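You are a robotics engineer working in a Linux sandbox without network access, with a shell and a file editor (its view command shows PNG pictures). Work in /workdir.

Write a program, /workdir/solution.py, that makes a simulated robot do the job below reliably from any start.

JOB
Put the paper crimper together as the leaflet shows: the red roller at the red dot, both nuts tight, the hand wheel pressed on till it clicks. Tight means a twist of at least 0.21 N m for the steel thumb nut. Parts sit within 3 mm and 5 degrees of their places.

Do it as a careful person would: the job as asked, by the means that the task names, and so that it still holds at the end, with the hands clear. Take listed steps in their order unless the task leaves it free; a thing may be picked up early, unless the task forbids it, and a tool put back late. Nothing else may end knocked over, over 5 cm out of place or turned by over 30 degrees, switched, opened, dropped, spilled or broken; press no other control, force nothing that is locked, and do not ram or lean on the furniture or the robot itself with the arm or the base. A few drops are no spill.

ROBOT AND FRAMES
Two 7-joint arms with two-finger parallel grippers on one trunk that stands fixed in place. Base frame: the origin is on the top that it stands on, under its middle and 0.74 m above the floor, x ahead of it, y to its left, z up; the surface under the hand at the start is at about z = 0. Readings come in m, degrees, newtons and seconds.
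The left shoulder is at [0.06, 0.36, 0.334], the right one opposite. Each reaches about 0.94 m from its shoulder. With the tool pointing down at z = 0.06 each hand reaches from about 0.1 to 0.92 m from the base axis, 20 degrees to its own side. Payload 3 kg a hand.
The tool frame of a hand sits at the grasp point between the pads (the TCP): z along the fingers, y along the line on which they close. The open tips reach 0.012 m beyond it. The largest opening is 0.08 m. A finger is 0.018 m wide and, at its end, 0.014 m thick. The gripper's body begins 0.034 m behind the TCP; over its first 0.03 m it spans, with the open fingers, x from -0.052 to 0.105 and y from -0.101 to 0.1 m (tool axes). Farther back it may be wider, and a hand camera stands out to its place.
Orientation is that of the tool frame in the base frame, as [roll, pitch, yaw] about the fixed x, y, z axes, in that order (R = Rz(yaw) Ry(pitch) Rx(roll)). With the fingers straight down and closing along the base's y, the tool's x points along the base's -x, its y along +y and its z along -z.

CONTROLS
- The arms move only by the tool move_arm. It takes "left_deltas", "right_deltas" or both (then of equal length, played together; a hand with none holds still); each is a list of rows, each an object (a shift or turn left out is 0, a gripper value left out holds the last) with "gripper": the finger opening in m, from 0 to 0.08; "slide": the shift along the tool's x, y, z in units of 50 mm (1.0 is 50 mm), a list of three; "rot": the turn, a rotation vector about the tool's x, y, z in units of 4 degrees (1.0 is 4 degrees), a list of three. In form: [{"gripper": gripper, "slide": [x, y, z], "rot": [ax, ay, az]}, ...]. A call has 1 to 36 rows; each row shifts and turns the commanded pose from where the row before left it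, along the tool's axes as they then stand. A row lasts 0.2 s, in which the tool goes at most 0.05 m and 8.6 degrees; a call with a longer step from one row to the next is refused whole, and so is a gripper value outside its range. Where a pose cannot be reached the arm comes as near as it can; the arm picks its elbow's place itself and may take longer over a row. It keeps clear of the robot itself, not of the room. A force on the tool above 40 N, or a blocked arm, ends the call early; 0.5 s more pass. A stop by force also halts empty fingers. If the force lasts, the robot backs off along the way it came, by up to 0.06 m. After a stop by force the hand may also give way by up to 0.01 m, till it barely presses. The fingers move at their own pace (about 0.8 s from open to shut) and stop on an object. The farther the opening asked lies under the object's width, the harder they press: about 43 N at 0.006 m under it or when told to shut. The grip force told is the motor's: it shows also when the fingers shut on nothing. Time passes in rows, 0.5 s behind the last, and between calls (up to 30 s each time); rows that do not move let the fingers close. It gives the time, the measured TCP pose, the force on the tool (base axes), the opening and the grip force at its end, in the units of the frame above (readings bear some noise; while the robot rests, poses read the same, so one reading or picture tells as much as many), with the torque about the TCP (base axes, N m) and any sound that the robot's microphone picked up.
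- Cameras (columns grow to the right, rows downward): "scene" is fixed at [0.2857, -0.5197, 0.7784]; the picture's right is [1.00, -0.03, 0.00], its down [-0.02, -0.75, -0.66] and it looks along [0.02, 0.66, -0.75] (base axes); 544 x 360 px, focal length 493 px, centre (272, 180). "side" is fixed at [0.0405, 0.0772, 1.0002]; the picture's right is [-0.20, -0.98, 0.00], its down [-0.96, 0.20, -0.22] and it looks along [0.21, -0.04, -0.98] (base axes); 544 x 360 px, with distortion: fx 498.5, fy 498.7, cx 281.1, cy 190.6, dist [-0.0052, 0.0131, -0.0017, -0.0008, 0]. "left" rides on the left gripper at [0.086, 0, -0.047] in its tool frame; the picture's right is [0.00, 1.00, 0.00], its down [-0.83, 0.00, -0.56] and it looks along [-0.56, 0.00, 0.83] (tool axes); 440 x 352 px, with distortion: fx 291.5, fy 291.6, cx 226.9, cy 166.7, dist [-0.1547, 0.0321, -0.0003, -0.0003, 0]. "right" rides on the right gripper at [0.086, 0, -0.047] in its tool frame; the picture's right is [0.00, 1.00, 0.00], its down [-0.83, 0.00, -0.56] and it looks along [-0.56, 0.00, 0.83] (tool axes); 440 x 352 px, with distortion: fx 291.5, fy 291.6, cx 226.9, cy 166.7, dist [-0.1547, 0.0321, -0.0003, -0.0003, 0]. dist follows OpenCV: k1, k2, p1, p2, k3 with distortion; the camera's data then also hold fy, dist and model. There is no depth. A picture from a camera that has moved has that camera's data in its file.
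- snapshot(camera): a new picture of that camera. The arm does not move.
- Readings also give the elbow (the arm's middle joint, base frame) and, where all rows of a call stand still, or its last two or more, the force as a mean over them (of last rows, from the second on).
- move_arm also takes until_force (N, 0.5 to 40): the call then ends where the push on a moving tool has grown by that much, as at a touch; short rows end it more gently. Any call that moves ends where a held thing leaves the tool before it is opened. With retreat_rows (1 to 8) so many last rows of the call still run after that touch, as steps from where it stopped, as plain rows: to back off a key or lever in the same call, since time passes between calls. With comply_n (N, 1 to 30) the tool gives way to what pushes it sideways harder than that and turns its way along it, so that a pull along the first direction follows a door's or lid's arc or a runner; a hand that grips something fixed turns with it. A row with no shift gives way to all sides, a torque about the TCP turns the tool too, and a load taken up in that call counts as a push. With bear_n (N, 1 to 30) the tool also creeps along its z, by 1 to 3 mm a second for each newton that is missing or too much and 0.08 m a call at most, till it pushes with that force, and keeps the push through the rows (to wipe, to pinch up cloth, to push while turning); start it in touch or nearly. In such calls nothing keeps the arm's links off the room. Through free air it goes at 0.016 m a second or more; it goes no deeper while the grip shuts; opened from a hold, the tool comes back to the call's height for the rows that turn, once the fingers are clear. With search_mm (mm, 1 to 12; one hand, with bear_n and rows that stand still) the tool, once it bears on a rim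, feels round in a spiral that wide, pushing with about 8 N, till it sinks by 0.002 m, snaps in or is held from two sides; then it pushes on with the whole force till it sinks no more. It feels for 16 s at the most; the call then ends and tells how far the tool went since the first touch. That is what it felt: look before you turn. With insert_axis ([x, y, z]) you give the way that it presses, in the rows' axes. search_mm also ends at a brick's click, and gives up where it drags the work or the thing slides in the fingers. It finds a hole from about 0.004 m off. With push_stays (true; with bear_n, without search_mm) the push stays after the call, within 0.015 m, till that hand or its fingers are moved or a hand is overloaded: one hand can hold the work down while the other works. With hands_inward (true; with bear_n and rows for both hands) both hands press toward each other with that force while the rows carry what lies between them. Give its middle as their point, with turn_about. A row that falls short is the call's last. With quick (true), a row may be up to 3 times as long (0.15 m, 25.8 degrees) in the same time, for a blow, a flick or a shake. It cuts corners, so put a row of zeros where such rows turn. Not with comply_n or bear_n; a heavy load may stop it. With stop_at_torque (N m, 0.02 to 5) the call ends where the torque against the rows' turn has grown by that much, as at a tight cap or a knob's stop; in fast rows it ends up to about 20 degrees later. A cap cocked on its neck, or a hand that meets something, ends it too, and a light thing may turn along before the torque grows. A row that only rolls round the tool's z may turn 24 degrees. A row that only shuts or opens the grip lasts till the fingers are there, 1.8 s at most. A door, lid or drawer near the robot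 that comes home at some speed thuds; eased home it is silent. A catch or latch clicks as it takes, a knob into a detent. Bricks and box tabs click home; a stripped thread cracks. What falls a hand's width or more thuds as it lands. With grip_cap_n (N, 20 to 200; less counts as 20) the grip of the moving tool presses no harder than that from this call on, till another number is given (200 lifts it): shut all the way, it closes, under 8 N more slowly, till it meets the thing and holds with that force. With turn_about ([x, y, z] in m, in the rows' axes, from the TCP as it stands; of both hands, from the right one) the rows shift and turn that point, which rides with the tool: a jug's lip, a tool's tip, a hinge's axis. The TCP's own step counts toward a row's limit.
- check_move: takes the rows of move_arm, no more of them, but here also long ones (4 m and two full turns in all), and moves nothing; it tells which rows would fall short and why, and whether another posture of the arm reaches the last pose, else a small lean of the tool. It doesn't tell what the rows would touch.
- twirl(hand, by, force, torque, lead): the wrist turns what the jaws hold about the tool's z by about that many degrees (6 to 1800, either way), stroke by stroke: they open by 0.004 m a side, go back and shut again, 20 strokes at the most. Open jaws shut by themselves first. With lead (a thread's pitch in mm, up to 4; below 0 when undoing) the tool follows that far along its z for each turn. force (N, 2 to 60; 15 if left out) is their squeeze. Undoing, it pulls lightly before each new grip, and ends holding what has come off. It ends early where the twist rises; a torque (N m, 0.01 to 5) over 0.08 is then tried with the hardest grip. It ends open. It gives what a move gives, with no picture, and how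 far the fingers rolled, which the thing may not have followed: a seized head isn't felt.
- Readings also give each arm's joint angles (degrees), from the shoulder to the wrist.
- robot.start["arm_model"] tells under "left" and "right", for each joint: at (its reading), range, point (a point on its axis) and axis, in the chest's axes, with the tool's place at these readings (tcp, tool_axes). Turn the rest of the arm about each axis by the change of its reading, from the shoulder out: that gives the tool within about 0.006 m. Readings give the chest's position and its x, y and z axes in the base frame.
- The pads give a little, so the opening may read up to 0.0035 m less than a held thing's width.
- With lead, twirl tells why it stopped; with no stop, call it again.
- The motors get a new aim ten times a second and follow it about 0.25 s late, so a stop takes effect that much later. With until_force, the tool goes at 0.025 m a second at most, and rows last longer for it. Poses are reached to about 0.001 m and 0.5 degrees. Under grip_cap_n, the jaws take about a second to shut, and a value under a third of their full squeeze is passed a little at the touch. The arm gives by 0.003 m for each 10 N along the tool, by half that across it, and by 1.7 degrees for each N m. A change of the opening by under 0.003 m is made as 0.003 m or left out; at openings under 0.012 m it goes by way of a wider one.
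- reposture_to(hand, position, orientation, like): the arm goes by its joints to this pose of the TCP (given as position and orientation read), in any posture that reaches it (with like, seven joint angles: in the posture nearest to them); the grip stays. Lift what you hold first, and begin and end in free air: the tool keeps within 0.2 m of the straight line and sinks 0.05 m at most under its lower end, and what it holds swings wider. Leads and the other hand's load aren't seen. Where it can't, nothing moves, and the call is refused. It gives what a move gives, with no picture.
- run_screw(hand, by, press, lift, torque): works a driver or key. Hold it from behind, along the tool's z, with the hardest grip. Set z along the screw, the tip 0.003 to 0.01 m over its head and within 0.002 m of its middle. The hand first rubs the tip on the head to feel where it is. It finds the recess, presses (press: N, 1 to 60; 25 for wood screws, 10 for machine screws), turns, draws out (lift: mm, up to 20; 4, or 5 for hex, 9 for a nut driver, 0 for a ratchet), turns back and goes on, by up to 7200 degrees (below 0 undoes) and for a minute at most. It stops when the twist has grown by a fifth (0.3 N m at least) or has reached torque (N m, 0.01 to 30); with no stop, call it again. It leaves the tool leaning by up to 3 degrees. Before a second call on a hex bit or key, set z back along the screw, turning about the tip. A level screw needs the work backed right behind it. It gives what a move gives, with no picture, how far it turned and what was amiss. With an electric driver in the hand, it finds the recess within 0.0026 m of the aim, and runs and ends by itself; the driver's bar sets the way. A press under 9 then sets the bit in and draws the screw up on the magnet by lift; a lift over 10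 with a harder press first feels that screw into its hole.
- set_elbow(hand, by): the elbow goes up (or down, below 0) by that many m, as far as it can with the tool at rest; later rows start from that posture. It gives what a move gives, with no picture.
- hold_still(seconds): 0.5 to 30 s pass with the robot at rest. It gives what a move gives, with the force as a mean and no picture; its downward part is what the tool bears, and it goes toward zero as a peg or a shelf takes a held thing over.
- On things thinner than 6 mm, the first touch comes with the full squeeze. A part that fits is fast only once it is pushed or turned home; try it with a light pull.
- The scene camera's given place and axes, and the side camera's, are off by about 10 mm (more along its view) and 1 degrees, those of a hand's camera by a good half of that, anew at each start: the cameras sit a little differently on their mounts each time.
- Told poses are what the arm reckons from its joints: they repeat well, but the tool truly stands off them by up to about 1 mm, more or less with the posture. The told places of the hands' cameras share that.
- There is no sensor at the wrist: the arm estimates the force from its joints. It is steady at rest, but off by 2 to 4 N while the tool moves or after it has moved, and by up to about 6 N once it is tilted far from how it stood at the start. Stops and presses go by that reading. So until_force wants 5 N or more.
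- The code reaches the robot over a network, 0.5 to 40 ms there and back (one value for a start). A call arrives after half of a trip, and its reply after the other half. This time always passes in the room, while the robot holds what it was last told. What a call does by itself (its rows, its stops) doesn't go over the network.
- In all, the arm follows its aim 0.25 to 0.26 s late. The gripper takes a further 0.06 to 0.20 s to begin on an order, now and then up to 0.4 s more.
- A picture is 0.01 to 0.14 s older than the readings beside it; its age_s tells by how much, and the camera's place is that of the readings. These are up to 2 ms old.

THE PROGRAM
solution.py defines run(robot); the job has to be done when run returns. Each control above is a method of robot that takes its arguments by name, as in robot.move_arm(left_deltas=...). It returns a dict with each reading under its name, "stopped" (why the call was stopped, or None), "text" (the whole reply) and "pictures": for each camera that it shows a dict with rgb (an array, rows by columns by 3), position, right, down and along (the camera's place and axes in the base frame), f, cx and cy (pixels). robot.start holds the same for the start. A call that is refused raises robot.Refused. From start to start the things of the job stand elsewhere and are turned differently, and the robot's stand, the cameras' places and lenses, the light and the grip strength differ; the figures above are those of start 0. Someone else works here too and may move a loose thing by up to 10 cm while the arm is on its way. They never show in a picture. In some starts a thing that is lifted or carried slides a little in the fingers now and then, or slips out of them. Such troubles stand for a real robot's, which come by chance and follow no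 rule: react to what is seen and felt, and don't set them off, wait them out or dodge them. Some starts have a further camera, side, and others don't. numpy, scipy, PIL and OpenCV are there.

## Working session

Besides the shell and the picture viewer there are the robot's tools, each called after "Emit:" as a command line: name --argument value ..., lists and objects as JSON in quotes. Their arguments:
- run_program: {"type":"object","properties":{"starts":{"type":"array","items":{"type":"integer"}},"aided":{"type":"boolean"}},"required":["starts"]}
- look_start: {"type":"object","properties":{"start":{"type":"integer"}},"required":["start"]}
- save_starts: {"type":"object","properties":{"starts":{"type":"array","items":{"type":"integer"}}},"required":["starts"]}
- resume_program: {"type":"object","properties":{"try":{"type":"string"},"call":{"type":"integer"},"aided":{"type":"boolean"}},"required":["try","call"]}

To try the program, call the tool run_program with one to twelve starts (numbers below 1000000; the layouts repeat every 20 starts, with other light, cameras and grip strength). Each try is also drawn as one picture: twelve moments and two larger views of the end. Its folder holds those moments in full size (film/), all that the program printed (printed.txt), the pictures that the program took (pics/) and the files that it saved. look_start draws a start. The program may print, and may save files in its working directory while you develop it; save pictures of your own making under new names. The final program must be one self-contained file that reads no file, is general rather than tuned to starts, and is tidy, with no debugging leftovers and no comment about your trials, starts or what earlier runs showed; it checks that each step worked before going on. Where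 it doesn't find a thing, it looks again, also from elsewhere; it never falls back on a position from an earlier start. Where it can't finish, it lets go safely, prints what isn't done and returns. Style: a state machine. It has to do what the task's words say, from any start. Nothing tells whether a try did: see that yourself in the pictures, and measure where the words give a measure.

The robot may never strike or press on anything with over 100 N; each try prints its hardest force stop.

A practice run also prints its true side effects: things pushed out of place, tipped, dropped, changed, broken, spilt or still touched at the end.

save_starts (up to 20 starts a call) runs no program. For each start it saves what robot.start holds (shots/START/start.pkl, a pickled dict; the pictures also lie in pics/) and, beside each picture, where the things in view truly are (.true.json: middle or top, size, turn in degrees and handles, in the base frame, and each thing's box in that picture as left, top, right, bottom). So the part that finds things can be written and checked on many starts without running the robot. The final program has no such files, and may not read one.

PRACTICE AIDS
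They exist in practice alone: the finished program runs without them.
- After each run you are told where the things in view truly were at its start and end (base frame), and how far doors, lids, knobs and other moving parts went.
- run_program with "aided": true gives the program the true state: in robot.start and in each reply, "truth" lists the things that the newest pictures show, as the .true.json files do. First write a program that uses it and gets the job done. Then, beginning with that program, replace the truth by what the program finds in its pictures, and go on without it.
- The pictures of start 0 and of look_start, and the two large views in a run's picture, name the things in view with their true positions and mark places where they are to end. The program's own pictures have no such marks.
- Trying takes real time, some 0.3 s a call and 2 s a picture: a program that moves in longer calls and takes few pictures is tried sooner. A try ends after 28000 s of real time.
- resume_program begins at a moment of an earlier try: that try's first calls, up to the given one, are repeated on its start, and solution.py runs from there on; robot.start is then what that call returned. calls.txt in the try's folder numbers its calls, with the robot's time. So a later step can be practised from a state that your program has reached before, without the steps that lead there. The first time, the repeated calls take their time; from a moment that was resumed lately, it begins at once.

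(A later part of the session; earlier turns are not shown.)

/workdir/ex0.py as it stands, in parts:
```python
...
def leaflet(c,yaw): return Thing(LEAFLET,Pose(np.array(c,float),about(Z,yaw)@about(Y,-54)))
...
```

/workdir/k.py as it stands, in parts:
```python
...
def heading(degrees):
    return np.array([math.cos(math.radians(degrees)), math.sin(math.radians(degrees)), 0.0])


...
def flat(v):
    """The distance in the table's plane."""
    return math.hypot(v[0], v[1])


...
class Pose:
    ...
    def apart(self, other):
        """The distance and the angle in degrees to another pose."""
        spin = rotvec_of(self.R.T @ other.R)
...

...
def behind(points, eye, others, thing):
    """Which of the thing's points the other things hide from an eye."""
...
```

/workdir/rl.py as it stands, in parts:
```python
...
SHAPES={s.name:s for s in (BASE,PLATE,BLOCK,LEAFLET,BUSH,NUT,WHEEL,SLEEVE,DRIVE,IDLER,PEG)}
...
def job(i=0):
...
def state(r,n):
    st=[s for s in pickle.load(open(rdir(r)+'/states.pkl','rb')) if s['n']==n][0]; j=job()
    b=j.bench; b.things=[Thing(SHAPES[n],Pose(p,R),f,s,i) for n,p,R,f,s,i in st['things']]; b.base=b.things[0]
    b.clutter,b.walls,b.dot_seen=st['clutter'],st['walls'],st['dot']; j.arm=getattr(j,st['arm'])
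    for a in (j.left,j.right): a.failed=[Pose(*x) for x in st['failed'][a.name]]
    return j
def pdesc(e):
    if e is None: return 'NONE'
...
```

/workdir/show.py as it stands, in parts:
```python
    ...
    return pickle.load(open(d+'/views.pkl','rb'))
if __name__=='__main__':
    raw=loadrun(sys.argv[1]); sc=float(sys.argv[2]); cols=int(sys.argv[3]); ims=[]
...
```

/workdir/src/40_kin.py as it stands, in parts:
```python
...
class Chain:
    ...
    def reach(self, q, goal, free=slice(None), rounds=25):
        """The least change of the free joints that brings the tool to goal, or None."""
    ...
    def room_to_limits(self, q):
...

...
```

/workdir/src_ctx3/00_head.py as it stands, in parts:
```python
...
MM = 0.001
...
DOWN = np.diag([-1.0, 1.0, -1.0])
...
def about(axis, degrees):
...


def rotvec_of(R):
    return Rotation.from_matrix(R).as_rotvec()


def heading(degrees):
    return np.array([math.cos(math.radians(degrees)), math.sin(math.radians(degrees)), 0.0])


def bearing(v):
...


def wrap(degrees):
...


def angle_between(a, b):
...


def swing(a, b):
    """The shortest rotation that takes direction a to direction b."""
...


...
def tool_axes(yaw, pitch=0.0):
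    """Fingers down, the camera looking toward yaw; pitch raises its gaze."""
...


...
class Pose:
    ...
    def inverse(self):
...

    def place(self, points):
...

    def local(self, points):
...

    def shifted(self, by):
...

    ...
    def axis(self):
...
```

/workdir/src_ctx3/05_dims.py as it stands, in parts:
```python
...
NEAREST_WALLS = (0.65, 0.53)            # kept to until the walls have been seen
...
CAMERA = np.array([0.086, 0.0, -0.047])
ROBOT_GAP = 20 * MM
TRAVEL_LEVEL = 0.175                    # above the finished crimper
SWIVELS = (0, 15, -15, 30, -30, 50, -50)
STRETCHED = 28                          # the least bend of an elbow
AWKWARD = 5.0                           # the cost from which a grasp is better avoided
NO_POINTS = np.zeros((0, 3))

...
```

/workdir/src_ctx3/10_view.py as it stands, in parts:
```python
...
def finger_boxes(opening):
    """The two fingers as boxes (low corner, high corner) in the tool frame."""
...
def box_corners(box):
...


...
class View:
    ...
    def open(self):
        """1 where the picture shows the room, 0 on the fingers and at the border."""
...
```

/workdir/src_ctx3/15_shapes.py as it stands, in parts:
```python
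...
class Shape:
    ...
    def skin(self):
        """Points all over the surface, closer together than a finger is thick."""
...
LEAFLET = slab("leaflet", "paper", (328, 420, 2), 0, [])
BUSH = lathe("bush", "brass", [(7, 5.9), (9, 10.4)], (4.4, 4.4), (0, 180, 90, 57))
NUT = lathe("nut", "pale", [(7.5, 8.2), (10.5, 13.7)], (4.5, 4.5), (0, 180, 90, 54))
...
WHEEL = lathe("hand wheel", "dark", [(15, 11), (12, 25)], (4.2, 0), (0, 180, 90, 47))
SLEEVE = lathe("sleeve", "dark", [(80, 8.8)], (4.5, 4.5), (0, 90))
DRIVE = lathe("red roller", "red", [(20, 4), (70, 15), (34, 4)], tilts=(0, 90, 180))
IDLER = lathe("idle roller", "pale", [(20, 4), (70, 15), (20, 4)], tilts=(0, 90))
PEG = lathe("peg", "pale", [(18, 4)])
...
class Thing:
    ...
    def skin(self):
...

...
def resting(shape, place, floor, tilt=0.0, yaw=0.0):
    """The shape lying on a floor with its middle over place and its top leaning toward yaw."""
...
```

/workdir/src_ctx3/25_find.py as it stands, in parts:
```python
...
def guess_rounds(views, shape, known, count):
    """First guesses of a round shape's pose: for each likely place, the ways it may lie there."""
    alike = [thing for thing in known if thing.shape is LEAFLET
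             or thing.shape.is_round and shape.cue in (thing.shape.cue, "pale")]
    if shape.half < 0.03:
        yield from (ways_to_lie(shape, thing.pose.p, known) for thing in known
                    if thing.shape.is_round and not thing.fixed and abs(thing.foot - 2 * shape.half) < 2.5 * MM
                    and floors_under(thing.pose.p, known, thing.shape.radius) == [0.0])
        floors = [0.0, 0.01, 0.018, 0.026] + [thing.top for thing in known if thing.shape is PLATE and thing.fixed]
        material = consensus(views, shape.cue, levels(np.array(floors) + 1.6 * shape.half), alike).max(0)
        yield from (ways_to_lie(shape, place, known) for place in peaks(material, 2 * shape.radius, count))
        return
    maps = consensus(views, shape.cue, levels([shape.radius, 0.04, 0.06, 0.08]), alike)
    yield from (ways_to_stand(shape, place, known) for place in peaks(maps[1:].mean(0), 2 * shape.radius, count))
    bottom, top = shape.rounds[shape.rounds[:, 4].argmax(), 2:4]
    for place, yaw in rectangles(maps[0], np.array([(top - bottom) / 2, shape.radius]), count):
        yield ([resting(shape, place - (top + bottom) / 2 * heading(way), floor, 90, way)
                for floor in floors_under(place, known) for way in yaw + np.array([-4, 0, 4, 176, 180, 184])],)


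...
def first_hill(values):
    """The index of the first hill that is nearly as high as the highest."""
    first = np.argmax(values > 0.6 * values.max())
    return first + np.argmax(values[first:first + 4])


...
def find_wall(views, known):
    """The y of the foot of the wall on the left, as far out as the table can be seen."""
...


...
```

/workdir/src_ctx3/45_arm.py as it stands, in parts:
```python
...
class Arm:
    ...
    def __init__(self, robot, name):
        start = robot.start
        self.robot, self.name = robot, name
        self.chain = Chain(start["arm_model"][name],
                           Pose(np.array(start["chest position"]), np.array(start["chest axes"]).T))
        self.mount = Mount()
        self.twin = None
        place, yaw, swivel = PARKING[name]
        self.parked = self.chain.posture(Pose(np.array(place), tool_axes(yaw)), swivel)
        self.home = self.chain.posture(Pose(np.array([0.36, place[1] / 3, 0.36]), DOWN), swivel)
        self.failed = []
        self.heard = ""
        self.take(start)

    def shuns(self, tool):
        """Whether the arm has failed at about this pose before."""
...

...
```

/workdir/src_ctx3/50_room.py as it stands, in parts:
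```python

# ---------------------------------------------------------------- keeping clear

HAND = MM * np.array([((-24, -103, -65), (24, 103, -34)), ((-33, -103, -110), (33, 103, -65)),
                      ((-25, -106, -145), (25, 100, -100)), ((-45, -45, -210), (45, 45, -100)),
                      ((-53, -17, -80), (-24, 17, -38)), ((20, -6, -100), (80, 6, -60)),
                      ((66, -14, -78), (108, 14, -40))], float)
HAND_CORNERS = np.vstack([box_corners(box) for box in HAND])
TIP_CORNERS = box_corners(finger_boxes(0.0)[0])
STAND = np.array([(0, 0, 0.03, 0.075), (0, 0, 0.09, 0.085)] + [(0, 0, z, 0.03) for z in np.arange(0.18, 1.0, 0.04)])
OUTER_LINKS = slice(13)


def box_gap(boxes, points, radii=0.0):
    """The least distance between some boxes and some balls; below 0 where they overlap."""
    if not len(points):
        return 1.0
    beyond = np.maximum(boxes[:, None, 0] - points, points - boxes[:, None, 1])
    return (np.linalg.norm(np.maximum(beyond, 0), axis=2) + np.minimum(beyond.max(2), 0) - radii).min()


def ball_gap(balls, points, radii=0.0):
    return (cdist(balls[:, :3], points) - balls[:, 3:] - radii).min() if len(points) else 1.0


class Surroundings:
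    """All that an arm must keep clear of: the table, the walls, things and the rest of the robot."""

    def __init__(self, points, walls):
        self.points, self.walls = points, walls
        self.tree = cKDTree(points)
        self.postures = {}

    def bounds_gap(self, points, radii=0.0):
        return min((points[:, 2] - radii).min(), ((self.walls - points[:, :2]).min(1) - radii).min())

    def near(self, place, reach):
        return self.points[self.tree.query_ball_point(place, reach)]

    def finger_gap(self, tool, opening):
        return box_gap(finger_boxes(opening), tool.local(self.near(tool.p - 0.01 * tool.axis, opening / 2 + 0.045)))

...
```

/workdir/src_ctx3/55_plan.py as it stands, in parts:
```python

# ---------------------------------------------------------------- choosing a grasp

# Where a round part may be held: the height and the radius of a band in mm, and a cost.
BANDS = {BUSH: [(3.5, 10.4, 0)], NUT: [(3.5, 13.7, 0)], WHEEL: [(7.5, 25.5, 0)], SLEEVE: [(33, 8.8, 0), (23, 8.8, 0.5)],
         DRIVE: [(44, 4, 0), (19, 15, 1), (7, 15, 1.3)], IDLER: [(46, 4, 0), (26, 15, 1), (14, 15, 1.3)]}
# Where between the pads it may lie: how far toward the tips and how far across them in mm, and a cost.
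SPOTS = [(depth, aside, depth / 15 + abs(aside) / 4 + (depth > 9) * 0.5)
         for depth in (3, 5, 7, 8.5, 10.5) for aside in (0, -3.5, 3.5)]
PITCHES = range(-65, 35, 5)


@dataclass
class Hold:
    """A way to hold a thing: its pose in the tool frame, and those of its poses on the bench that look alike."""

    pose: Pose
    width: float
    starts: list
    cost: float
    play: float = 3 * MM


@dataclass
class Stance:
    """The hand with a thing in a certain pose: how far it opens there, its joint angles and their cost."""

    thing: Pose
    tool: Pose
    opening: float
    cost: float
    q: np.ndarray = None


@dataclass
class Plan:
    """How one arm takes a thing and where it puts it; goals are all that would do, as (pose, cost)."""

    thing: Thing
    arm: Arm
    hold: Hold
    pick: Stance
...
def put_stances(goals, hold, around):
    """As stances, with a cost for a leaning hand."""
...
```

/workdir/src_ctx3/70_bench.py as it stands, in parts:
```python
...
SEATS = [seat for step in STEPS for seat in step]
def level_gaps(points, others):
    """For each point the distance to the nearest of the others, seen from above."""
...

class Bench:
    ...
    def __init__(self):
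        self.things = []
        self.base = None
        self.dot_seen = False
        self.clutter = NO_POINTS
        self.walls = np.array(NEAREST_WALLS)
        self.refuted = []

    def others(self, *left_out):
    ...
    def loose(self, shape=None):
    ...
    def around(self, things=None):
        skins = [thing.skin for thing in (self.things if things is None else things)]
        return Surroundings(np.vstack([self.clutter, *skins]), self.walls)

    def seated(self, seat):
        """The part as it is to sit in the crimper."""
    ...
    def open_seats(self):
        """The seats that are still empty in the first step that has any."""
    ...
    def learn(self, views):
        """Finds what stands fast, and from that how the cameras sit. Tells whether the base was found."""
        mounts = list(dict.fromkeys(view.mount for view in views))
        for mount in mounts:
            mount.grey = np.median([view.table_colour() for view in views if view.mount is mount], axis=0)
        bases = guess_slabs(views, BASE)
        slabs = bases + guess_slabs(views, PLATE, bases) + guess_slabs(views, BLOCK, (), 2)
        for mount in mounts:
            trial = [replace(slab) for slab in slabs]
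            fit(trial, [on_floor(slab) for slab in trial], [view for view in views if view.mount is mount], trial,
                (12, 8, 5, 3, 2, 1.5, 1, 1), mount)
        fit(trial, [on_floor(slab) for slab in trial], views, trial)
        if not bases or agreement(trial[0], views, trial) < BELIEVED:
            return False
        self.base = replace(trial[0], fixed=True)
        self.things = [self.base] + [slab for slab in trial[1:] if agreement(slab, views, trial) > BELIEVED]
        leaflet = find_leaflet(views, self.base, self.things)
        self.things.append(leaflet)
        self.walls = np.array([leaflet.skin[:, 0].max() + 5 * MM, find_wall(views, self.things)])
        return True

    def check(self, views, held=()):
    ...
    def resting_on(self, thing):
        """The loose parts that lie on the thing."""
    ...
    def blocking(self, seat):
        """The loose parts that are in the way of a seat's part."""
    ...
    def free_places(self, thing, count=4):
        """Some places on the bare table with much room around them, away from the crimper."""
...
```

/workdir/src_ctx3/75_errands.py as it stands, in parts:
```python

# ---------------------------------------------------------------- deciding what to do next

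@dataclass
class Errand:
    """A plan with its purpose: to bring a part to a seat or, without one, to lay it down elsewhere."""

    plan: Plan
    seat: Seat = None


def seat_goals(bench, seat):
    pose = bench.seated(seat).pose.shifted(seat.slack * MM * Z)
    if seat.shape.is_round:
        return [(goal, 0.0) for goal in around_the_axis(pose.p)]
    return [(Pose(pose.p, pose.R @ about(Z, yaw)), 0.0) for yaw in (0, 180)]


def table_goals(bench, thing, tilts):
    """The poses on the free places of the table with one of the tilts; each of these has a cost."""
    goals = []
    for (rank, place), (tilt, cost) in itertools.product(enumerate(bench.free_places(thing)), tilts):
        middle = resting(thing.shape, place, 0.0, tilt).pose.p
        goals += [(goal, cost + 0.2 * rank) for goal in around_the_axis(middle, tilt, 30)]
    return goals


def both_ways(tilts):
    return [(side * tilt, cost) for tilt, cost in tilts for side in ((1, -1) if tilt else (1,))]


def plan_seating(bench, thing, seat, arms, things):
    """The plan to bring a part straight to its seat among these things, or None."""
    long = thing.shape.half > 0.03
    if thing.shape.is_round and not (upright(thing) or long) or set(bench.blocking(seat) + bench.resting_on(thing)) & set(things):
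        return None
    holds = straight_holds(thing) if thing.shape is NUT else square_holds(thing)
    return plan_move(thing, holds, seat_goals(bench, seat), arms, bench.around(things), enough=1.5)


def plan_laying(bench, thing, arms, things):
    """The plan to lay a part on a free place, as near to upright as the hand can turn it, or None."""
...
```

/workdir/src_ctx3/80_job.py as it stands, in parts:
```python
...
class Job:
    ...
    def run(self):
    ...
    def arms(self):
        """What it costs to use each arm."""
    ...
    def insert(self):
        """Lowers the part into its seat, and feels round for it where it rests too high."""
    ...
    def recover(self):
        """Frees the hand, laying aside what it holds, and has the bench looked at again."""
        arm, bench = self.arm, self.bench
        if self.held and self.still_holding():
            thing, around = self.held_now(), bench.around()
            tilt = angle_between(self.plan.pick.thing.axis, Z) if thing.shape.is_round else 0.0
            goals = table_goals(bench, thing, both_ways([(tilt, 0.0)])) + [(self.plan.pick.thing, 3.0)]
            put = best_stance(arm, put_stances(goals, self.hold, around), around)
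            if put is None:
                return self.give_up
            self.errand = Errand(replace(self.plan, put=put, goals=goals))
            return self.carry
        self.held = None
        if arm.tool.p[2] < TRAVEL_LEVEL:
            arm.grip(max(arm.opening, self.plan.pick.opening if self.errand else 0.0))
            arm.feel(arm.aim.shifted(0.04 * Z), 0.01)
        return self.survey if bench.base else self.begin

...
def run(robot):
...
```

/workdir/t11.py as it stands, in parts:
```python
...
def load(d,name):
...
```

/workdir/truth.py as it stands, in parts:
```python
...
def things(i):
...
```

```bash
cd /workdir; python - <<'E'
p='src/00_head.py'; s=open(p).read()
s=s.replace('''def rotvec_of(R):
    return Rotation.from_matrix(R).as_rotvec()
''','''def rotvec_of(R):
    cosine = (R.trace() - 1) / 2
    if cosine < -0.9:
        return Rotation.from_matrix(R).as_rotvec()
    skew = np.array([R[2, 1] - R[1, 2], R[0, 2] - R[2, 0], R[1, 0] - R[0, 1]]) / 2
    sine = math.hypot(*skew)
    return skew * (math.atan2(sine, cosine) / max(sine, 1e-12))
''')
open(p,'w').write(s)

p='src/45_arm.py'; s=open(p).read()
s=s.replace('''        self.home = self''','''        self.parked_balls = self.chain.balls(self.parked)[1]
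        self.home = self''')
open(p,'w').write(s)

open('src/50_room.py','w').write('''

# ---------------------------------------------------------------- keeping clear

HAND = MM * np.array([((-24, -103, -65), (24, 103, -34)), ((-33, -103, -110), (33, 103, -65)),
                      ((-25, -106, -145), (25, 100, -100)), ((-45, -45, -210), (45, 45, -100)),
                      ((-53, -17, -80), (-24, 17, -38)), ((20, -6, -100), (80, 6, -60)),
                      ((66, -14, -78), (108, 14, -40))], float)
HAND_CORNERS = np.vstack([box_corners(box) for box in HAND])
TIP_CORNERS = box_corners(finger_boxes(0.0)[0])
STAND = np.array([(0, 0, 0.03, 0.075), (0, 0, 0.09, 0.085)] + [(0, 0, z, 0.03) for z in np.arange(0.18, 1.0, 0.04)])
OUTER_LINKS = 13
FAR = 20 * MM           # gaps are told up to this


def box_gap(boxes, columns, radii=0.0):
    """The least distance between some boxes and some balls, whose middles are given as columns."""
    beyond = np.maximum(np.maximum(boxes[:, 0, :, None] - columns, columns - boxes[:, 1, :, None]), 0)
    return (np.sqrt((beyond * beyond).sum(1)) - radii).min(initial=1.0)


def ball_gap(balls, others):
    return (cdist(balls[:, :3], others[:, :3]) - balls[:, 3:] - others[:, 3]).min()


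def shortfall(room, least, ample):
    """A cost that is 0 with ample room, 3 with the least that will do, and endless below."""
    return math.inf if room < least else 3 * max(0.0, (ample - room) / (ample - least)) ** 2


def raised(tool, load, level):
    """The pose straight above tool at which hand and load are all above that level."""
    lowest = tool.place(np.vstack([HAND_CORNERS, TIP_CORNERS, load]))[:, 2].min()
    return tool.shifted(max(0.0, level - lowest) * Z)


class Surroundings:
    """All that an arm must keep clear of: the table, the walls, things and the rest of the robot.

    The backdrop is the part of it that never changes.
    """

    def __init__(self, points, walls, backdrop=None):
        self.points, self.walls = points, walls
        self.backdrop = backdrop or self
        self.patches, self.hints = {}, {}

    @cached_property
    def tree(self):
        return cKDTree(self.points, balanced_tree=False, compact_nodes=False)

    def bounds_gap(self, points, radii=0.0):
        return min((points[:, 2] - radii).min(), ((self.walls - points[:, :2]).min(1) - radii).min())

    def patch(self, place, reach):
        """As columns, the points within reach of a place, and some more."""
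        key = (reach, *(round(value / 0.02) for value in place.tolist()))
        if key not in self.patches:
            near = cdist([0.02 * np.array(key[1:])], self.points)[0] < reach + FAR + 0.018
            self.patches[key] = np.ascontiguousarray(self.points[near].T)
        return self.patches[key]

    def gap(self, boxes, tool, middle, reach):
        """The room around boxes that ride on the tool, all within reach of a point on its axis."""
        columns = tool.R.T @ self.patch(tool.p + middle * tool.axis, reach) - (tool.p @ tool.R)[:, None]
        low, high = boxes[:, 0].min(0)[:, None] - FAR, boxes[:, 1].max(0)[:, None] + FAR
        return min(FAR, box_gap(boxes, columns[:, ((columns > low) & (columns < high)).all(0)]))

    def finger_gap(self, tool, opening):
        return self.gap(finger_boxes(round(opening, 4)), tool, -0.02, round(opening / 2 + 0.04, 2))

    def hand_gap(self, tool):
        return min(self.gap(HAND, tool, -0.1, 0.13), self.bounds_gap(tool.place(HAND_CORNERS)))

    def load_gap(self, points):
        """The room around a thing that is carried."""
        return self.tree.query(points[::3], distance_upper_bound=0.05)[0].min(initial=1.0)

    def arm_gap(self, arm, q):
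        """The room around an arm's links, and between that arm and the rest of the robot."""
        tool, balls = arm.chain.balls(q)
        links, own = balls[:OUTER_LINKS], balls[OUTER_LINKS:]
        robot = np.vstack([STAND, arm.twin.parked_balls])
        to_robot = min(ball_gap(links, robot), box_gap(HAND, tool.local(robot[:, :3]).T, robot[:, 3]))
        return min((self.tree.query(links[:, :3], distance_upper_bound=0.1)[0] - links[:, 3]).min(),
                   self.bounds_gap(links[:, :3], links[:, 3]), (to_robot - ROBOT_GAP) / 2,
                   ball_gap(links[:5], own), box_gap(HAND, tool.local(own[:, :3]).T, own[:, 3]))

    def posture(self, arm, tool, swivel, least=4 * MM):
        """The cost of a pose for an arm that has to rise from there, and its joint angles."""
        q = arm.chain.posture(tool, swivel)
        if q is None or q[3] < STRETCHED or arm.chain.room_to_limits(q) < 3:
            return math.inf, None
        above = arm.chain.reach(q, raised(tool, NO_POINTS, TRAVEL_LEVEL), rounds=8)
        if above is None:
            return math.inf, None
        return (abs(swivel) / 150 + shortfall(min(self.arm_gap(arm, q), self.arm_gap(arm, above)), least, 30 * MM)
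                + shortfall(arm.chain.room_to_limits(q), 3, 25) + max(0, 60 - q[3]) / 40), q

    def hint(self, arm, tool):
        """A hopeful guess of that cost and the best swivel, the same for all poses near this one."""
        key = (arm.name, *(round(value) for value in (tool.p / 0.025).tolist() + (tool.axis * 7).tolist()))
        hints = self.backdrop.hints
        if key not in hints:
            sample = Pose(0.025 * np.array(key[1:4]), swing(-Z, np.array(key[4:], float)) @ DOWN)
            hints[key] = (math.inf, 0)
            for swivel in SWIVELS:
                if abs(swivel) / 150 < hints[key][0]:
                    hints[key] = min(hints[key], (self.backdrop.posture(arm, sample, swivel, -8 * MM)[0], swivel))
        return hints[key]
''')

open('src/55_plan.py','w').write('''

# ---------------------------------------------------------------- choosing a grasp

# Where a round part may be held: the height and the radius of a band in mm, and a cost.
BANDS = {BUSH: [(3.5, 10.4, 0), (1, 10.4, 1)], NUT: [(3.5, 13.7, 0), (1, 13.7, 1)], WHEEL: [(7.5, 25.5, 0), (4, 25.5, 1)],
         SLEEVE: [(33, 8.8, 0), (23, 8.8, 0.5)],
         DRIVE: [(44, 4, 0), (19, 15, 1), (7, 15, 1.3)], IDLER: [(46, 4, 0), (26, 15, 1), (14, 15, 1.3)]}
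# Where between the pads it may lie: how far toward the tips and how far across them in mm, and a cost.
SPOTS = [(depth, aside, depth / 15 + abs(aside) / 4 + (depth > 9) * 0.5)
         for depth in (3, 6, 8.5, 10.5) for aside in (0, -3.5, 3.5)]
SLIGHT = 0.15           # a gain in cost that is not worth a search


@dataclass
class Hold:
    """A way to hold a thing: its pose in the tool frame, and those of its poses on the bench that look alike."""

    pose: Pose
    width: float
    starts: "Goals"
    cost: float
    play: float = 3 * MM


class Goals:
    """Poses that a thing may have, each given with a cost."""

    def __init__(self, pairs):
        self.poses = [pose for pose, _ in pairs]
        self.costs = np.array([cost for _, cost in pairs])
        self.heights = np.array([pose.p[2] for pose in self.poses])
        self.ups = np.array([pose.R[2] for pose in self.poses]).reshape(-1, 3)

    def stances(self, hold, around):
        """The hand's stances at these poses that stay off the table, cheapest first; a leaning hand costs."""
        grasp = hold.pose.inverse()
        room = self.heights + np.minimum((self.ups @ grasp.place(TIP_CORNERS).T).min(1) - 1.2 * MM,
                                         (self.ups @ grasp.place(HAND_CORNERS).T).min(1) - 2.5 * MM)
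        costs = self.costs + np.degrees(np.arccos(np.clip(-self.ups @ grasp.axis, -1, 1))) / 45
        return [Stance(self.poses[i], grasp, hold.width, around, costs[i])
                for i in np.argsort(costs.round(3), kind="stable") if room[i] > 0]


@dataclass
class Stance:
    """The hand at a thing, with its pose in that thing's frame; once an arm is chosen, with its joint angles."""

    thing: Pose
    grasp: Pose
    width: float
    around: Surroundings
    cost: float
    q: np.ndarray = None

    @cached_property
    def tool(self):
        return self.thing @ self.grasp

    @cached_property
    def fingers(self):
        """The cost of opening the fingers here, and how far they are best opened."""
        options = []
        for cost, gap in ((0.0, 7 * MM), (0.4, 4 * MM), (1.2, 2 * MM)):
            opening = max(self.width + 2 * gap, 14 * MM)
            options.append((cost + shortfall(self.around.finger_gap(self.tool, opening), 1.2 * MM, 5 * MM) / 2, opening))
            if options[-1][0] < 0.4:
                break
        return min(options)

    @property
    def opening(self):
        return self.fingers[1]

    @cached_property
    def crowding(self):
        """The cost of what is near the hand and its fingers."""
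        cost = shortfall(self.around.hand_gap(self.tool), 2.5 * MM, 14 * MM)
        return cost + self.fingers[0] if cost < math.inf else cost

    @cached_property
    def open_above(self):
        tools = (self.tool.shifted(rise * Z) for rise in (0.01, 0.03, 0.055, 0.085, 0.12))
        return all(self.around.hand_gap(tool) > 2 * MM and self.around.finger_gap(tool, self.opening) > MM
                   for tool in tools)


@dataclass
class Plan:
    """How one arm takes a thing and where it puts it."""

    thing: Thing
    arm: Arm
    hold: Hold
    pick: Stance
    put: Stance
    cost: float


def upright(thing):
    return thing.tilt < 3


def around_the_axis(place, tilt=0.0, step=10, cost=0.0):
    """The poses at a place that lean by tilt, toward all sides, each with that cost."""
    return [(Pose(place, about(Z, yaw) @ about(Y, tilt)), cost) for yaw in range(0, 360, step)]


def square_holds(thing):
    """The ways to hold a thing so that its pose in the hand is known."""
    shape, pose = thing.shape, thing.pose
    if not shape.is_round:
        starts = Goals([(Pose(pose.p, pose.R @ about(Z, yaw)), 0.0) for yaw in (0, 180)])
        return [Hold(Pose(8.5 * MM * Z - along * MM * tool_axes(0, pitch)[0], tool_axes(0, pitch).T),
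                     2 * shape.boxes[0, 1, 1], starts, abs(along) / 40)
                for along, pitch in itertools.product(range(-65, 66, 13), range(-40, 20, 5))]
    if abs(pose.axis[2]) > 0.998:
        tilt = round(thing.tilt / 180) * 180
        leans = [(tilt, Goals(around_the_axis(pose.p, tilt)))]
    else:
        ends = [pose.axis, -pose.axis] if shape in (SLEEVE, IDLER) and thing.tilt > 60 else [pose.axis]
        leans = [(side * angle_between(axis, Z), bearing(side * axis)) for axis in ends for side in (1, -1)]
        leans = [(lean, Goals([(Pose(pose.p, about(Z, yaw) @ about(Y, lean)), 0.0)])) for lean, yaw in leans]
    holds = []
    for pitch, (lean, starts) in itertools.product(range(-64, 33, 8 if upright(thing) else 4), leans):
        R = tool_axes(0, pitch).T @ about(Y, lean)
        holds += [Hold(Pose((depth * Z + aside * X - height * R[:, 2]) * MM, R), 2 * radius * MM, starts, extra + cost)
                  for (height, radius, extra), (depth, aside, cost) in itertools.product(BANDS[shape], SPOTS)
                  if radius > 5 or abs(wrap(lean + pitch)) < 20]
    return holds


def straight_holds(thing):
    """The square holds that have the thing's axis on the tool's."""
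    return [hold for hold in square_holds(thing) if hold.pose.axis[2] < -0.999 and abs(hold.pose.p[0]) < MM]


def rough_holds(thing):
    """The ways to pinch a leaning thing from any side; it may shift as the fingers shut."""
    start = Pose(thing.pose.p, about(Z, bearing(thing.pose.axis)) @ about(Y, thing.tilt))
    starts, holds = Goals([(start, 0.0)]), []
    for pitch, yaw in itertools.product(range(-40, 20, 10), range(0, 360, 10)):
        R = tool_axes(yaw, pitch).T @ start.R
        across = thing.shape.skin @ R[1]
        if np.ptp(across) < 0.065:
            middle = (across.max() + across.min()) / 2
            holds += [Hold(Pose((depth * Z + aside * X) * MM - middle * Y, R), np.ptp(across), starts, 2 + cost, 9 * MM)
                      for depth, aside, cost in SPOTS]
    return holds


def best_stance(arm, candidates, limit=math.inf):
    """The cheapest of the candidates that the arm reaches and can rise from, if it costs under limit."""
    best = None
    for stance in candidates:
        if stance.cost >= limit:
            break
        cost = stance.cost + stance.crowding
        if cost >= limit:
            continue
        guess, swivel = stance.around.hint(arm, stance.tool)
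        if cost + guess >= limit or arm.shuns(stance.tool) or not stance.open_above:
            continue
        effort, q = stance.around.posture(arm, stance.tool, swivel)
        if cost + effort < limit:
            best, limit = replace(stance, cost=cost + effort, q=q), cost + effort - SLIGHT
    return best


def plan_move(thing, holds, goals, arms, around, limit=16.0, enough=0.0):
    """The best plan to take a thing and bring it to one of the goals, or None; arms maps each arm to a cost.

    With goals None, only the taking is planned. The search ends with the first plan that is good enough.
    """
    options = []
    for hold in holds:
        picks = hold.starts.stances(hold, around) if hold.cost < limit else []
        puts = goals.stances(hold, around) if goals and picks else []
        if picks and (puts or not goals):
            options.append((hold.cost + picks[0].cost + (puts[0].cost if goals else 0.0), hold, picks, puts))
    best = None
    for least, hold, picks, puts in sorted(options, key=lambda option: option[0]):
        if least >= limit or best and limit < least + enough:
            break
        if box_gap(HAND, hold.pose.place(thing.shape.skin).T) < 3 * MM:
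            continue
        for arm, extra in arms.items():
            pick = best_stance(arm, picks, limit - extra - least + picks[0].cost)
            if pick is None:
                continue
            cost = hold.cost + extra + pick.cost
            put = best_stance(arm, puts, limit - cost)
            if put or not goals:
                best = Plan(thing, arm, hold, pick, put, cost + (put.cost if put else 0.0))
                limit = best.cost - SLIGHT
    return best
''')
E
grep -n "STAND\|\.goals\|put_stances\|best_stance\|Stance(\|\.tool, \|pick\.tool" src/6* src/7* src/8*
```

```text
src/75_errands.py:124:        candidates = [Stance(thing.pose, tool, arm.opening,
src/75_errands.py:128:        options += filter(None, [best_stance(arm, candidates, around, 8.0)])
src/80_job.py:79:            travel(self.arm, stance.tool, stance.q, self.bench.around())
src/80_job.py:171:        travel(arm, pick.tool, pick.q, bench.around())
src/80_job.py:175:        descend(arm, pick, max(0.045, thing.top + 0.03 - pick.tool.p[2]))
src/80_job.py:185:        pick.tool, pick.thing = change @ pick.tool, change @ pick.thing
src/80_job.py:191:        arm.move(pick.tool.shifted(max(8 * MM, thing.top + 0.015 - pick.tool.p[2]) * Z), 0.015)
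src/80_job.py:192:        if arm.feel(pick.tool, 3 * MM, until_force=10) and arm.tool.apart(pick.tool)[0] > 2.5 * MM:
src/80_job.py:193:            arm.failed.append(pick.tool)
src/80_job.py:212:        travel(self.arm, put.tool, put.q, self.bench.around(), self.hold.pose.place(self.held_now().shape.skin))
src/80_job.py:307:            put = best_stance(arm, put_stances(goals, self.hold, around), around)
```

```bash
cd /workdir; python - <<'E'
p='src/55_plan.py'; s=open(p).read()
s=s.replace('''    def stances(self, hold, around):
        """The hand's stances at these poses that stay off the table, cheapest first; a leaning hand costs."""''','''    def candidates(self, hold, around):
        """Those of the poses at which the hand stays off the table, cheapest first; a leaning hand costs."""''')
s=s.replace("return [Stance(self.poses[i]","return [Candidate(self.poses[i]")
s=s.replace('''class Stance:
    """The hand at a thing, with its pose in that thing's frame; once an arm is chosen, with its joint angles."""
''','''class Candidate:
    """A thing's pose and the hand's pose in its frame. The room around them is worked out when asked for."""
''').replace('''    cost: float
    q: np.ndarray = None

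    @cached_property
    def tool''','''    cost: float

    @cached_property
    def tool''').replace('''    @property
    def opening(self):
        return self.fingers[1]

''','').replace("self.around.finger_gap(tool, self.opening) > MM","self.around.finger_gap(tool, self.fingers[1]) > MM")
s=s.replace('''@dataclass
class Plan:''','''@dataclass
class Stance:
    """An arm with a thing in a certain pose: how far its hand opens there, its joint angles and their cost."""

    thing: Pose
    tool: Pose
    opening: float
    q: np.ndarray
    cost: float


@dataclass
class Plan:''')
a=s.index("    for stance in candidates:"); b=s.index("def plan_move")
s=s[:a]+'''    for option in candidates:
        if option.cost >= limit:
            break
        cost = option.cost + option.crowding
        if cost >= limit:
            continue
        guess, swivel = option.around.hint(arm, option.tool)
        if cost + guess >= limit or arm.shuns(option.tool) or not option.open_above:
            continue
        effort, q = option.around.posture(arm, option.tool, swivel)
        if cost + effort < limit:
            best, limit = Stance(option.thing, option.tool, option.fingers[1], q, cost + effort), cost + effort - SLIGHT
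    return best


'''+s[b:]
s=s.replace(".stances(hold",".candidates(hold")
open(p,'w').write(s)

p='src/50_room.py'; s=open(p).read()
s=s.replace('''        robot = np.vstack([STAND, arm.twin.parked_balls])
        to_robot = min(ball_gap(links, robot), box_gap(HAND, tool.local(robot[:, :3]).T, robot[:, 3]))
''','''        twin = arm.twin.parked_balls
        to_robot = min(ball_gap(links, STAND), ball_gap(links, twin), hand_to_balls(tool, twin))
''').replace("ball_gap(links[:5], own), box_gap(HAND, tool.local(own[:, :3]).T, own[:, 3]))","ball_gap(links[:5], own), hand_to_balls(tool, own), hand_to_balls(tool, STAND) - 4 * MM)")
s=s.replace('''def shortfall''','''def hand_to_balls(tool, balls):
    return box_gap(HAND, tool.local(balls[:, :3]).T, balls[:, 3])


def shortfall''')
open(p,'w').write(s)

p='src/70_bench.py'; s=open(p).read()
s=s.replace('''        self.walls = np.array(NEAREST_WALLS)
''','''        self.walls = np.array(NEAREST_WALLS)
        self.backdrop = None
''')
s=s.replace("return Surroundings(np.vstack([self.clutter, *skins]), self.walls)","return Surroundings(np.vstack([self.clutter, *skins]), self.walls, self.backdrop)")
s=s.replace('''find_wall(views, self.things)])
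''','''find_wall(views, self.things)])
        self.backdrop = Surroundings(leaflet.skin, self.walls)
''')
open(p,'w').write(s)

open('src/75_errands.py','w').write('''

# ---------------------------------------------------------------- deciding what to do next

@dataclass
class Errand:
    """A plan with its purpose: to bring a part to a seat or, without one, to lay it down elsewhere."""

    plan: Plan
    seat: Seat = None


def seat_goals(bench, seat):
    pose = bench.seated(seat).pose.shifted(seat.slack * MM * Z)
    if seat.shape.is_round:
        return around_the_axis(pose.p)
    return [(Pose(pose.p, pose.R @ about(Z, yaw)), 0.0) for yaw in (0, 180)]


def table_goals(bench, thing, tilts):
    """The poses on the free places of the table with one of the tilts; each of these has a cost."""
    goals = []
    for (rank, place), (tilt, cost) in itertools.product(enumerate(bench.free_places(thing)), tilts):
        middle = resting(thing.shape, place, 0.0, tilt).pose.p
        for side in (1, -1) if tilt % 180 else (1,):
            goals += around_the_axis(middle, side * tilt, 45, cost + 0.2 * rank)
    return Goals(goals)


def plan_seating(bench, thing, seats, arms, things, limit=DEAR):
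    """The errand that brings a part straight to one of the seats among these things, or None."""
    seats = [seat for seat in seats if not set(bench.blocking(seat)) & set(things)]
    if not seats or thing.shape.is_small and not upright(thing) or set(bench.resting_on(thing)) & set(things):
        return None
    holds = straight_holds(thing) if thing.shape is NUT else square_holds(thing)
    goals = Goals([goal for seat in seats for goal in seat_goals(bench, seat)])
    plan = plan_move(thing, holds, goals, arms, bench.around(things), limit, enough=1.5)
    return plan and Errand(plan, min(seats, key=lambda seat: flat(bench.seated(seat).pose.p - plan.put.thing.p)))


def plan_laying(bench, thing, arms, things):
    """The errand that lays a part on a free place, as near to upright as the hand can turn it, or None."""
    if set(bench.resting_on(thing)) & set(things):
        return None
    if upright(thing) or not thing.shape.is_round:
        ways = [(square_holds, [(0, 0.0)])]
    elif thing.tilt > 120:
        ways = [(square_holds, [(90, 0.0), (97, 0.2), (104, 0.6), (110, 2.0)]), (square_holds, [(180, 0.0)])]
    else:
        ways = [(square_holds, [(0, 0.0), (7, 0.3), (14, 0.8), (21, 2.5)])] * thing.shape.is_small
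        ways += [(square_holds, [(thing.tilt, 0.0)]), (rough_holds, [(thing.tilt, 0.0)])]
    around = bench.around(things)
    plans = (plan_move(thing, holds(thing), table_goals(bench, thing, tilts), arms, around, enough=2.5)
             for holds, tilts in ways)
    return next((Errand(plan) for plan in plans if plan), None)


def grasp_cost(bench, thing, arms, things):
    """What it costs to take a part from among these things."""
    plan = plan_move(thing, square_holds(thing), None, dict.fromkeys(arms, 0.0), bench.around(things), 2 * AWKWARD, 2.0)
    return plan.cost if plan else 2 * AWKWARD


def later_trouble(bench, thing, seats, arms):
    """What it will cost to take a part once these seats are filled, if that is more than it does now."""
    if level_gaps(thing.skin, bench.base.skin).min() > 0.11:
        return 0.0
    standing = bench.others(*bench.loose())
    later = grasp_cost(bench, thing, arms, standing + [bench.seated(seat) for seat in seats])
    return later if later > AWKWARD / 2 and grasp_cost(bench, thing, arms, standing) < later - 1 else 0.0


def plan_clearing(bench, places, is_freed, arms, *spared):
    """The errand that lays aside a loose part near the places without which is_freed holds, or None."""
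    def distance(other):
        return level_gaps(other.skin, np.array(places)).min()

    near = sorted((other for other in bench.loose() if other not in spared and distance(other) < 0.15), key=distance)
    if not near or not is_freed(bench.others(*spared, *near)):
        return None
    culprits = (other for other in near if is_freed(bench.others(*spared, other)))
    return first(plan_laying(bench, other, arms, bench.others(other)) for other in itertools.chain(culprits, near))


def plan_rescue(bench, thing, arms):
    """The errand that lays a part aside or, where that cannot be done yet, one that is in its way."""
    return (plan_laying(bench, thing, arms, bench.others(thing))
            or plan_clearing(bench, [thing.pose.p], lambda things: plan_laying(bench, thing, arms, things), arms, thing))


def first(results):
    return next(filter(None, results), None)


def next_errand(bench, seats, arms):
    """What brings the present step on, or None. Parts that the step would shut in are taken out first."""
    parts = bench.loose(seats[0].shape)
    errand = first(plan_rescue(bench, thing, arms) for thing in bench.loose()
                   if thing not in parts and later_trouble(bench, thing, seats, arms) > AWKWARD)
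    if errand:
        return errand
    urgency, limit = dict.fromkeys(parts, 0.0), math.inf
    if len(parts) > len(seats):
        urgency = {thing: later_trouble(bench, thing, SEATS[:7], arms) + 5 * (thing.foot > 5 * MM) for thing in parts}
    for thing in sorted(parts, key=lambda part: -urgency[part]):
        if better := plan_seating(bench, thing, seats, arms, bench.others(thing), min(DEAR, limit + urgency[thing])):
            errand, limit = better, better.plan.cost - urgency[thing] - 1.0
    places = [bench.seated(seat).pose.p for seat in seats]
    return (errand
            or first(plan_clearing(bench, [thing.pose.p, *places],
                                   lambda things: plan_seating(bench, thing, seats, arms, things), arms, thing)
                     for thing in parts)
            or first(plan_rescue(bench, thing, arms) for thing in sorted(parts, key=lambda part: part.tilt)))


def viewpoints(bench, thing, arm, count=3):
    """Stances from which the arm's camera sees the thing from near and from different sides."""
    around, others, points = bench.around(), bench.others(thing), thing.skin[::5]
    options = []
    for yaw in range(0, 360, 30):
        tools = [Pose(thing.pose.p * (1, 1, 0) + (thing.top + rise) * Z - 0.2 * rise * heading(yaw), tool_axes(yaw))
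                 for rise in (0.08, 0.12, 0.17)]
        candidates = [Candidate(thing.pose, thing.pose.inverse() @ tool, arm.opening, around,
                                rank / 2 + 8 * behind(points, tool.place(CAMERA), others, thing).mean())
                      for rank, tool in enumerate(tools)
                      if min(around.hand_gap(tool), around.finger_gap(tool, arm.opening)) > 0.015]
        options += filter(None, [best_stance(arm, sorted(candidates, key=lambda option: option.cost), 8.0)])
    chosen = []
    for stance in sorted(options, key=lambda stance: stance.cost):
        if all(stance.tool.apart(other.tool)[1] > 80 for other in chosen):
            chosen.append(stance)
    return sorted(chosen[:count], key=lambda stance: stance.q[6])
''')
p='src/55_plan.py'; s=open(p).read()
s=s.replace("limit=16.0","limit=DEAR")
open(p,'w').write(s)
p='src/05_dims.py'; s=open(p).read()
s=s.replace("NO_POINTS =","DEAR = 16.0                             # the cost from which a plan is not used\nNO_POINTS =")
open(p,'w').write(s)
p='src/15_shapes.py'; s=open(p).read()
s=s.replace('''    @cached_property
    def radius(self):''','''    @property
    def is_small(self):
        return self.is_round and self.half < 0.03

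    @cached_property
    def radius(self):''')
open(p,'w').write(s)
p='src/25_find.py'; s=open(p).read()
s=s.replace("if shape.half < 0.03:","if shape.is_small:").replace("    first = np.argmax(values > 0.6 * values.max())\n    return first + np.argmax(values[first:first + 4])","    foot = np.argmax(values > 0.6 * values.max())\n    return foot + np.argmax(values[foot:foot + 4])")
open(p,'w').write(s)
p='src/80_job.py'; s=open(p).read()
s=s.replace('''            goals = table_goals(bench, thing, both_ways([(tilt, 0.0)])) + [(self.plan.pick.thing, 3.0)]
            put = best_stance(arm, put_stances(goals, self.hold, around), around)
''','''            put = first(best_stance(arm, goals.candidates(self.hold, around))
                        for goals in (table_goals(bench, thing, [(tilt, 0.0)]), Goals([(self.plan.pick.thing, 0.0)])))
''').replace("replace(self.plan, put=put, goals=goals)","replace(self.plan, put=put)")
open(p,'w').write(s)
E
./build.sh; cat t6.py; python - <<'E'
import pickle,sys
sys.path.insert(0,'/workdir')
from k import *
x=pickle.load(open('/workdir/v/found0.pkl','rb')); print(type(x), len(x), [type(y) for y in x][:5])
E
```

```text
from data import *
import time,sys
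np.set_printoptions(precision=0,suppress=True,linewidth=200)
cal=pickle.load(open('cal.pkl','rb')); N={'base':BASE,'plate':PLATE,'parts block':BLOCK}
SH={'brass bush':BUSH,'steel thumb nut':NUT,'hand wheel':WHEEL,'spacer sleeve':SLEEVE,'drive roller':DRIVE,'idle roller':IDLER,'paper crimper leaflet':LEAFLET,'bearing plate':PLATE}
for i in map(int,sys.argv[1:]):
    vs,m,tr=load(i); sv=[v for v in vs if v.tag=='survey']; t0=time.time()
    for h in m: m[h].correct(cal[i,h][0])
    T=[Thing(N[n],Pose(p,R)) for n,p,R in cal[i,'right'][1] if n!='plate']
    T.append(find_leaflet(sv,T[0],T)); wall=find_wall(sv,T)
    for shape,n in KIT.items():
        T+=find_parts(sv,shape,T,n)
    cl=find_clutter(sv,T)
    lf=[x for x in tr if x['name']=='paper crimper leaflet'][0]
    s=f"{i} t{time.time()-t0:.0f} wall {wall*1e3:.0f} dot {find_dot(sv,T[0],T)} {bearing(T[0].pose.R[:,0]):.0f} cl {len(cl)} lyaw {bearing(T[3].pose.R[:,0])-90-lf['yaw']:.1f}|"
    used=[]
    for t in T[3:]:
        c=[x for x in tr if SH.get(x['name']) is t.shape]; x=min(c,key=lambda x:np.linalg.norm(x['centre']-t.pose.p)); e=(t.pose.p-x['centre'])*1e3; used.append(x)
        bad=np.abs(e).max()>(5 if t.shape is LEAFLET else 2.2) or abs(t.tilt-x['tilt'])>2 and t.shape is not LEAFLET
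        s+=f" {t.shape.name[:2]}{t.score*100:.0f}"+(f" !!{t.pose.p*1e3} e{e} t{t.tilt:.0f}/{x['tilt']}" if bad else '')
    s+=' MISSING '+str([(x['name'],x['centre']) for x in tr if x['name'] in SH and x not in used])
    print(s.replace(' MISSING []',''),flush=True)
    pickle.dump(([(t.shape.name,t.pose.p,t.pose.R) for t in T],wall,cl),open(f'v/found{i}.pkl','wb'))
<class 'tuple'> 3 [<class 'list'>, <class 'numpy.float64'>, <class 'numpy.ndarray'>]
```

```bash
cd /workdir; cat > dry.py <<'E'
from rl import *
import sys
def bench_of(i,flip=False):
    if i==8: j=state('024',34)
    else:
        j=job(i); T,wall,cl=pickle.load(open(f'v/found{i}.pkl','rb')); b=j.bench
        b.things=[Thing(SHAPES[n],Pose(p,R),n in('base','leaflet'),.7) for n,p,R in T]; b.base=b.things[0]; b.clutter=cl
        lf=[t for t in b.things if t.shape is LEAFLET][0]; b.walls=np.array([lf.skin[:,0].max()+.005,wall])
        for s in b.loose(SLEEVE):
            if upright(s) and s.foot>.02: b.things.append(replace(resting(PEG,s.pose.p,s.foot),fixed=True))
        b.backdrop=Surroundings(lf.skin,b.walls)
    if flip: j.bench.base.pose=Pose(j.bench.base.pose.p,j.bench.base.pose.R@about(Z,180))
    return j
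def basin(shape,t):
    return 0 if t<29 else 57 if t<71 else 90 if t<117 else 180
def dry(j,verbose=True):
    b=j.bench; T=0; n=0; out=[]
    while (seats:=b.open_seats()) and n<25:
        t=time.time(); e=next_errand(b,seats,j.arms()); dt=time.time()-t; T+=dt; n+=1
        if verbose or e is None or e.seat is None or dt>5 or e.plan.cost>8: print(f'  {dt:.1f}s',seats[0].label if e is None else '',pdesc(e),flush=True)
        if e is None: break
        p=e.plan; j.arm=p.arm; out.append(p.arm.name[0]+'%.0f'%p.cost)
        if e.seat: p.thing.pose=b.seated(e.seat).pose; p.thing.fixed=True
        else:
            a=p.put.thing.axis; t=angle_between(a,Z)
            p.thing.pose=resting(p.thing.shape,p.put.thing.p,0,basin(p.thing.shape,t),bearing(a)).pose if p.thing.shape.is_small else p.put.thing
    print('total %.0fs'%T,n,'errands',' '.join(out),'DONE' if not b.open_seats() else 'FAILED',flush=True)
if __name__=='__main__':
    for a in sys.argv[2:]:
        print('==',a); dry(bench_of(int(a.rstrip('f')),a.endswith('f')),sys.argv[1]=='v')
E
sed -i 's/    for a in (j.left,j.right): a.failed=/    b.backdrop=Surroundings([t for t in b.things if t.shape is LEAFLET][0].skin,b.walls)\n    for a in (j.left,j.right): a.failed=/' rl.py
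export OMP_NUM_THREADS=1 OPENBLAS_NUM_THREADS=1; timeout 400 python dry.py v 8 & timeout 400 python dry.py v 0 > o1; wait; cat o1
```

```text
== 8
  31.9s  r bush[327.   -9.3   8. ] t0 -> ('lower bush', -15.5) cost 2.6 | y-0 p-0 c0.0 | y70 p-0 c1.4
  23.4s  r bush[299.  -63.3   8. ] t0 -> ('lower bush', 15.5) cost 3.1 | y110 p-0 c0.3 | y-120 p-0 c1.6
  0.6s  r red roller[473.5  31.8  62. ] t0 -> ('red roller', -15.5) cost 0.2 | y-0 p-0 c0.0 | y-0 p-0 c0.0
  0.7s  r idle roller[377.3 322.3  55. ] t0 -> ('idle roller', 15.5) cost 0.3 | y-0 p-0 c0.1 | y70 p-0 c0.0
  3.0s  r sleeve[ 467.7 -103.1   66. ] t0 -> ('sleeve', -66) cost 1.5 | y-0 p-0 c0.0 | y50 p-0 c1.1
  8.8s  l sleeve[460.4 447.   66. ] t0 -> ('sleeve', 66) cost 3.4 | y-0 p-8 c0.2 | y30 p-8 c1.2
  18.5s  l bush[463.9 101.7   8. ] t0 -> table[285.  10.   8.] t0 cost 3.9 | y140 p8 c3.2 | y-0 p8 c0.3
  2.7s  r plate[225.5 119.6   5. ] t0 -> ('plate', 0) cost 2.1 | y58 p-0 c0.6 | y90 p-0 c0.0
  8.1s  r bush[285.  10.   8.] t0 -> ('upper bush', -15.5) cost 1.6 | y-0 p-0 c0.0 | y40 p-0 c0.4
  28.3s  r bush[243.7 314.7   8. ] t0 -> ('upper bush', 15.5) cost 5.7 | y-50 p-24 c2.0 | y90 p-24 c1.6
  2.6s  r nut[317.3 -83.7   9. ] t0 -> ('thumb nut', -66) cost 0.4 | y-0 p-0 c0.2 | y-0 p-0 c0.0
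  6.1s thumb nut NONE
total 135s 12 errands r3 r3 r0 r0 r2 l3 l4 r2 r2 r6 r0 FAILED
== 0
  68.4s  r bush[312.1 104.5  26. ] t0 -> ('lower bush', -15.5) cost 5.8 | y-50 p-8 c2.2 | y60 p-8 c2.4
  39.9s  r bush[299.2  37.2  26. ] t0 -> ('lower bush', 15.5) cost 9.0 | y80 p-8 c2.8 | y-120 p-8 c4.1
  1.4s  r red roller[324.2 -66.8  62. ] t0 -> ('red roller', -15.5) cost 0.6 | y-0 p-0 c0.4 | y-0 p-0 c0.0
  1.2s  r idle roller[392.6 102.3  55. ] t0 -> ('idle roller', 15.5) cost 0.2 | y-0 p-0 c0.0 | y70 p-0 c0.0
  2.4s  r sleeve[402.8 318.9  66. ] t0 -> ('sleeve', -66) cost 1.2 | y-0 p-0 c0.1 | y50 p-0 c0.5
  2.4s  r sleeve[ 356.4 -187.6   66. ] t0 -> ('sleeve', 66) cost 2.4 | y-0 p-8 c1.2 | y30 p-8 c0.7
  7.3s plate NONE
total 123s 7 errands r6 r9 r1 r0 r1 r2 FAILED
```

```bash
cd /workdir; cat > t12.py <<'E'
from dry import *
import cProfile,pstats
j=bench_of(int(sys.argv[1])); b=j.bench
cProfile.run("e=next_errand(b,b.open_seats(),j.arms())",'/tmp/prof'); print(pdesc(e))
pstats.Stats('/tmp/prof').sort_stats('cumtime').print_stats(28)
E
export OMP_NUM_THREADS=1 OPENBLAS_NUM_THREADS=1; timeout 200 python t12.py 0 | cut -c1-130 | grep -v "^$"
```

```text
r bush[312.1 104.5  26. ] t0 -> ('lower bush', -15.5) cost 5.8 | y-50 p-8 c2.2 | y60 p-8 c2.4
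Fri Dec 25 18:55:55 2026    /tmp/prof
         3151800 function calls (3106143 primitive calls) in 50.065 seconds
   Ordered by: cumulative time
   List reduced from 251 to 28 due to restriction <28>
   ncalls  tottime  percall  cumtime  percall filename:lineno(function)
        1    0.000    0.000   50.119   50.119 {built-in method builtins.exec}
        1    0.000    0.000   50.119   50.119 <string>:1(<module>)
        1    0.001    0.001   50.119   50.119 /workdir/k.py:1615(next_errand)
       16    0.029    0.002   49.852    3.116 /workdir/k.py:1281(plan_move)
     2400    0.136    0.000   49.049    0.020 /workdir/k.py:1263(best_stance)
    44833    0.156    0.000   46.926    0.001 /workdir/k.py:1175(crowding)
    45672    0.245    0.000   45.524    0.001 /workdir/k.py:1067(hand_gap)
    48364    6.149    0.000   44.191    0.001 /workdir/k.py:1058(gap)
    52117   22.121    0.000   36.483    0.001 /workdir/k.py:1007(box_gap)
       12    0.000    0.000   32.637    2.720 /workdir/k.py:1584(later_trouble)
       12    0.023    0.002   32.612    2.718 /workdir/k.py:1578(grasp_cost)
        4    0.017    0.004   17.481    4.370 /workdir/k.py:1550(plan_seating)
   419461   15.259    0.000   15.259    0.000 {method 'reduce' of 'numpy.ufunc' objects}
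    52117    0.121    0.000   13.882    0.000 {method 'sum' of 'numpy.ndarray' objects}
   255675    0.233    0.000    1.504    0.000 {method 'min' of 'numpy.ndarray' objects}
      569    0.008    0.000    1.434    0.003 /workdir/k.py:1084(posture)
    46540    0.543    0.000    1.259    0.000 /workdir/k.py:1047(bounds_gap)
      4/2    0.000    0.000    0.983    0.491 {built-in method builtins.next}
        1    0.000    0.000    0.983    0.983 /workdir/k.py:1611(first)
        1    0.000    0.000    0.983    0.983 /workdir/k.py:1618(<genexpr>)
    48364    0.552    0.000    0.920    0.000 /workdir/k.py:1050(patch)
     2692    0.011    0.000    0.918    0.000 /workdir/k.py:1064(finger_gap)
      432    0.009    0.000    0.902    0.002 /workdir/k.py:1095(hint)
      822    0.012    0.000    0.822    0.001 /workdir/k.py:1164(fingers)
    57382    0.789    0.000    0.811    0.000 /workdir/k.py:84(place)
```

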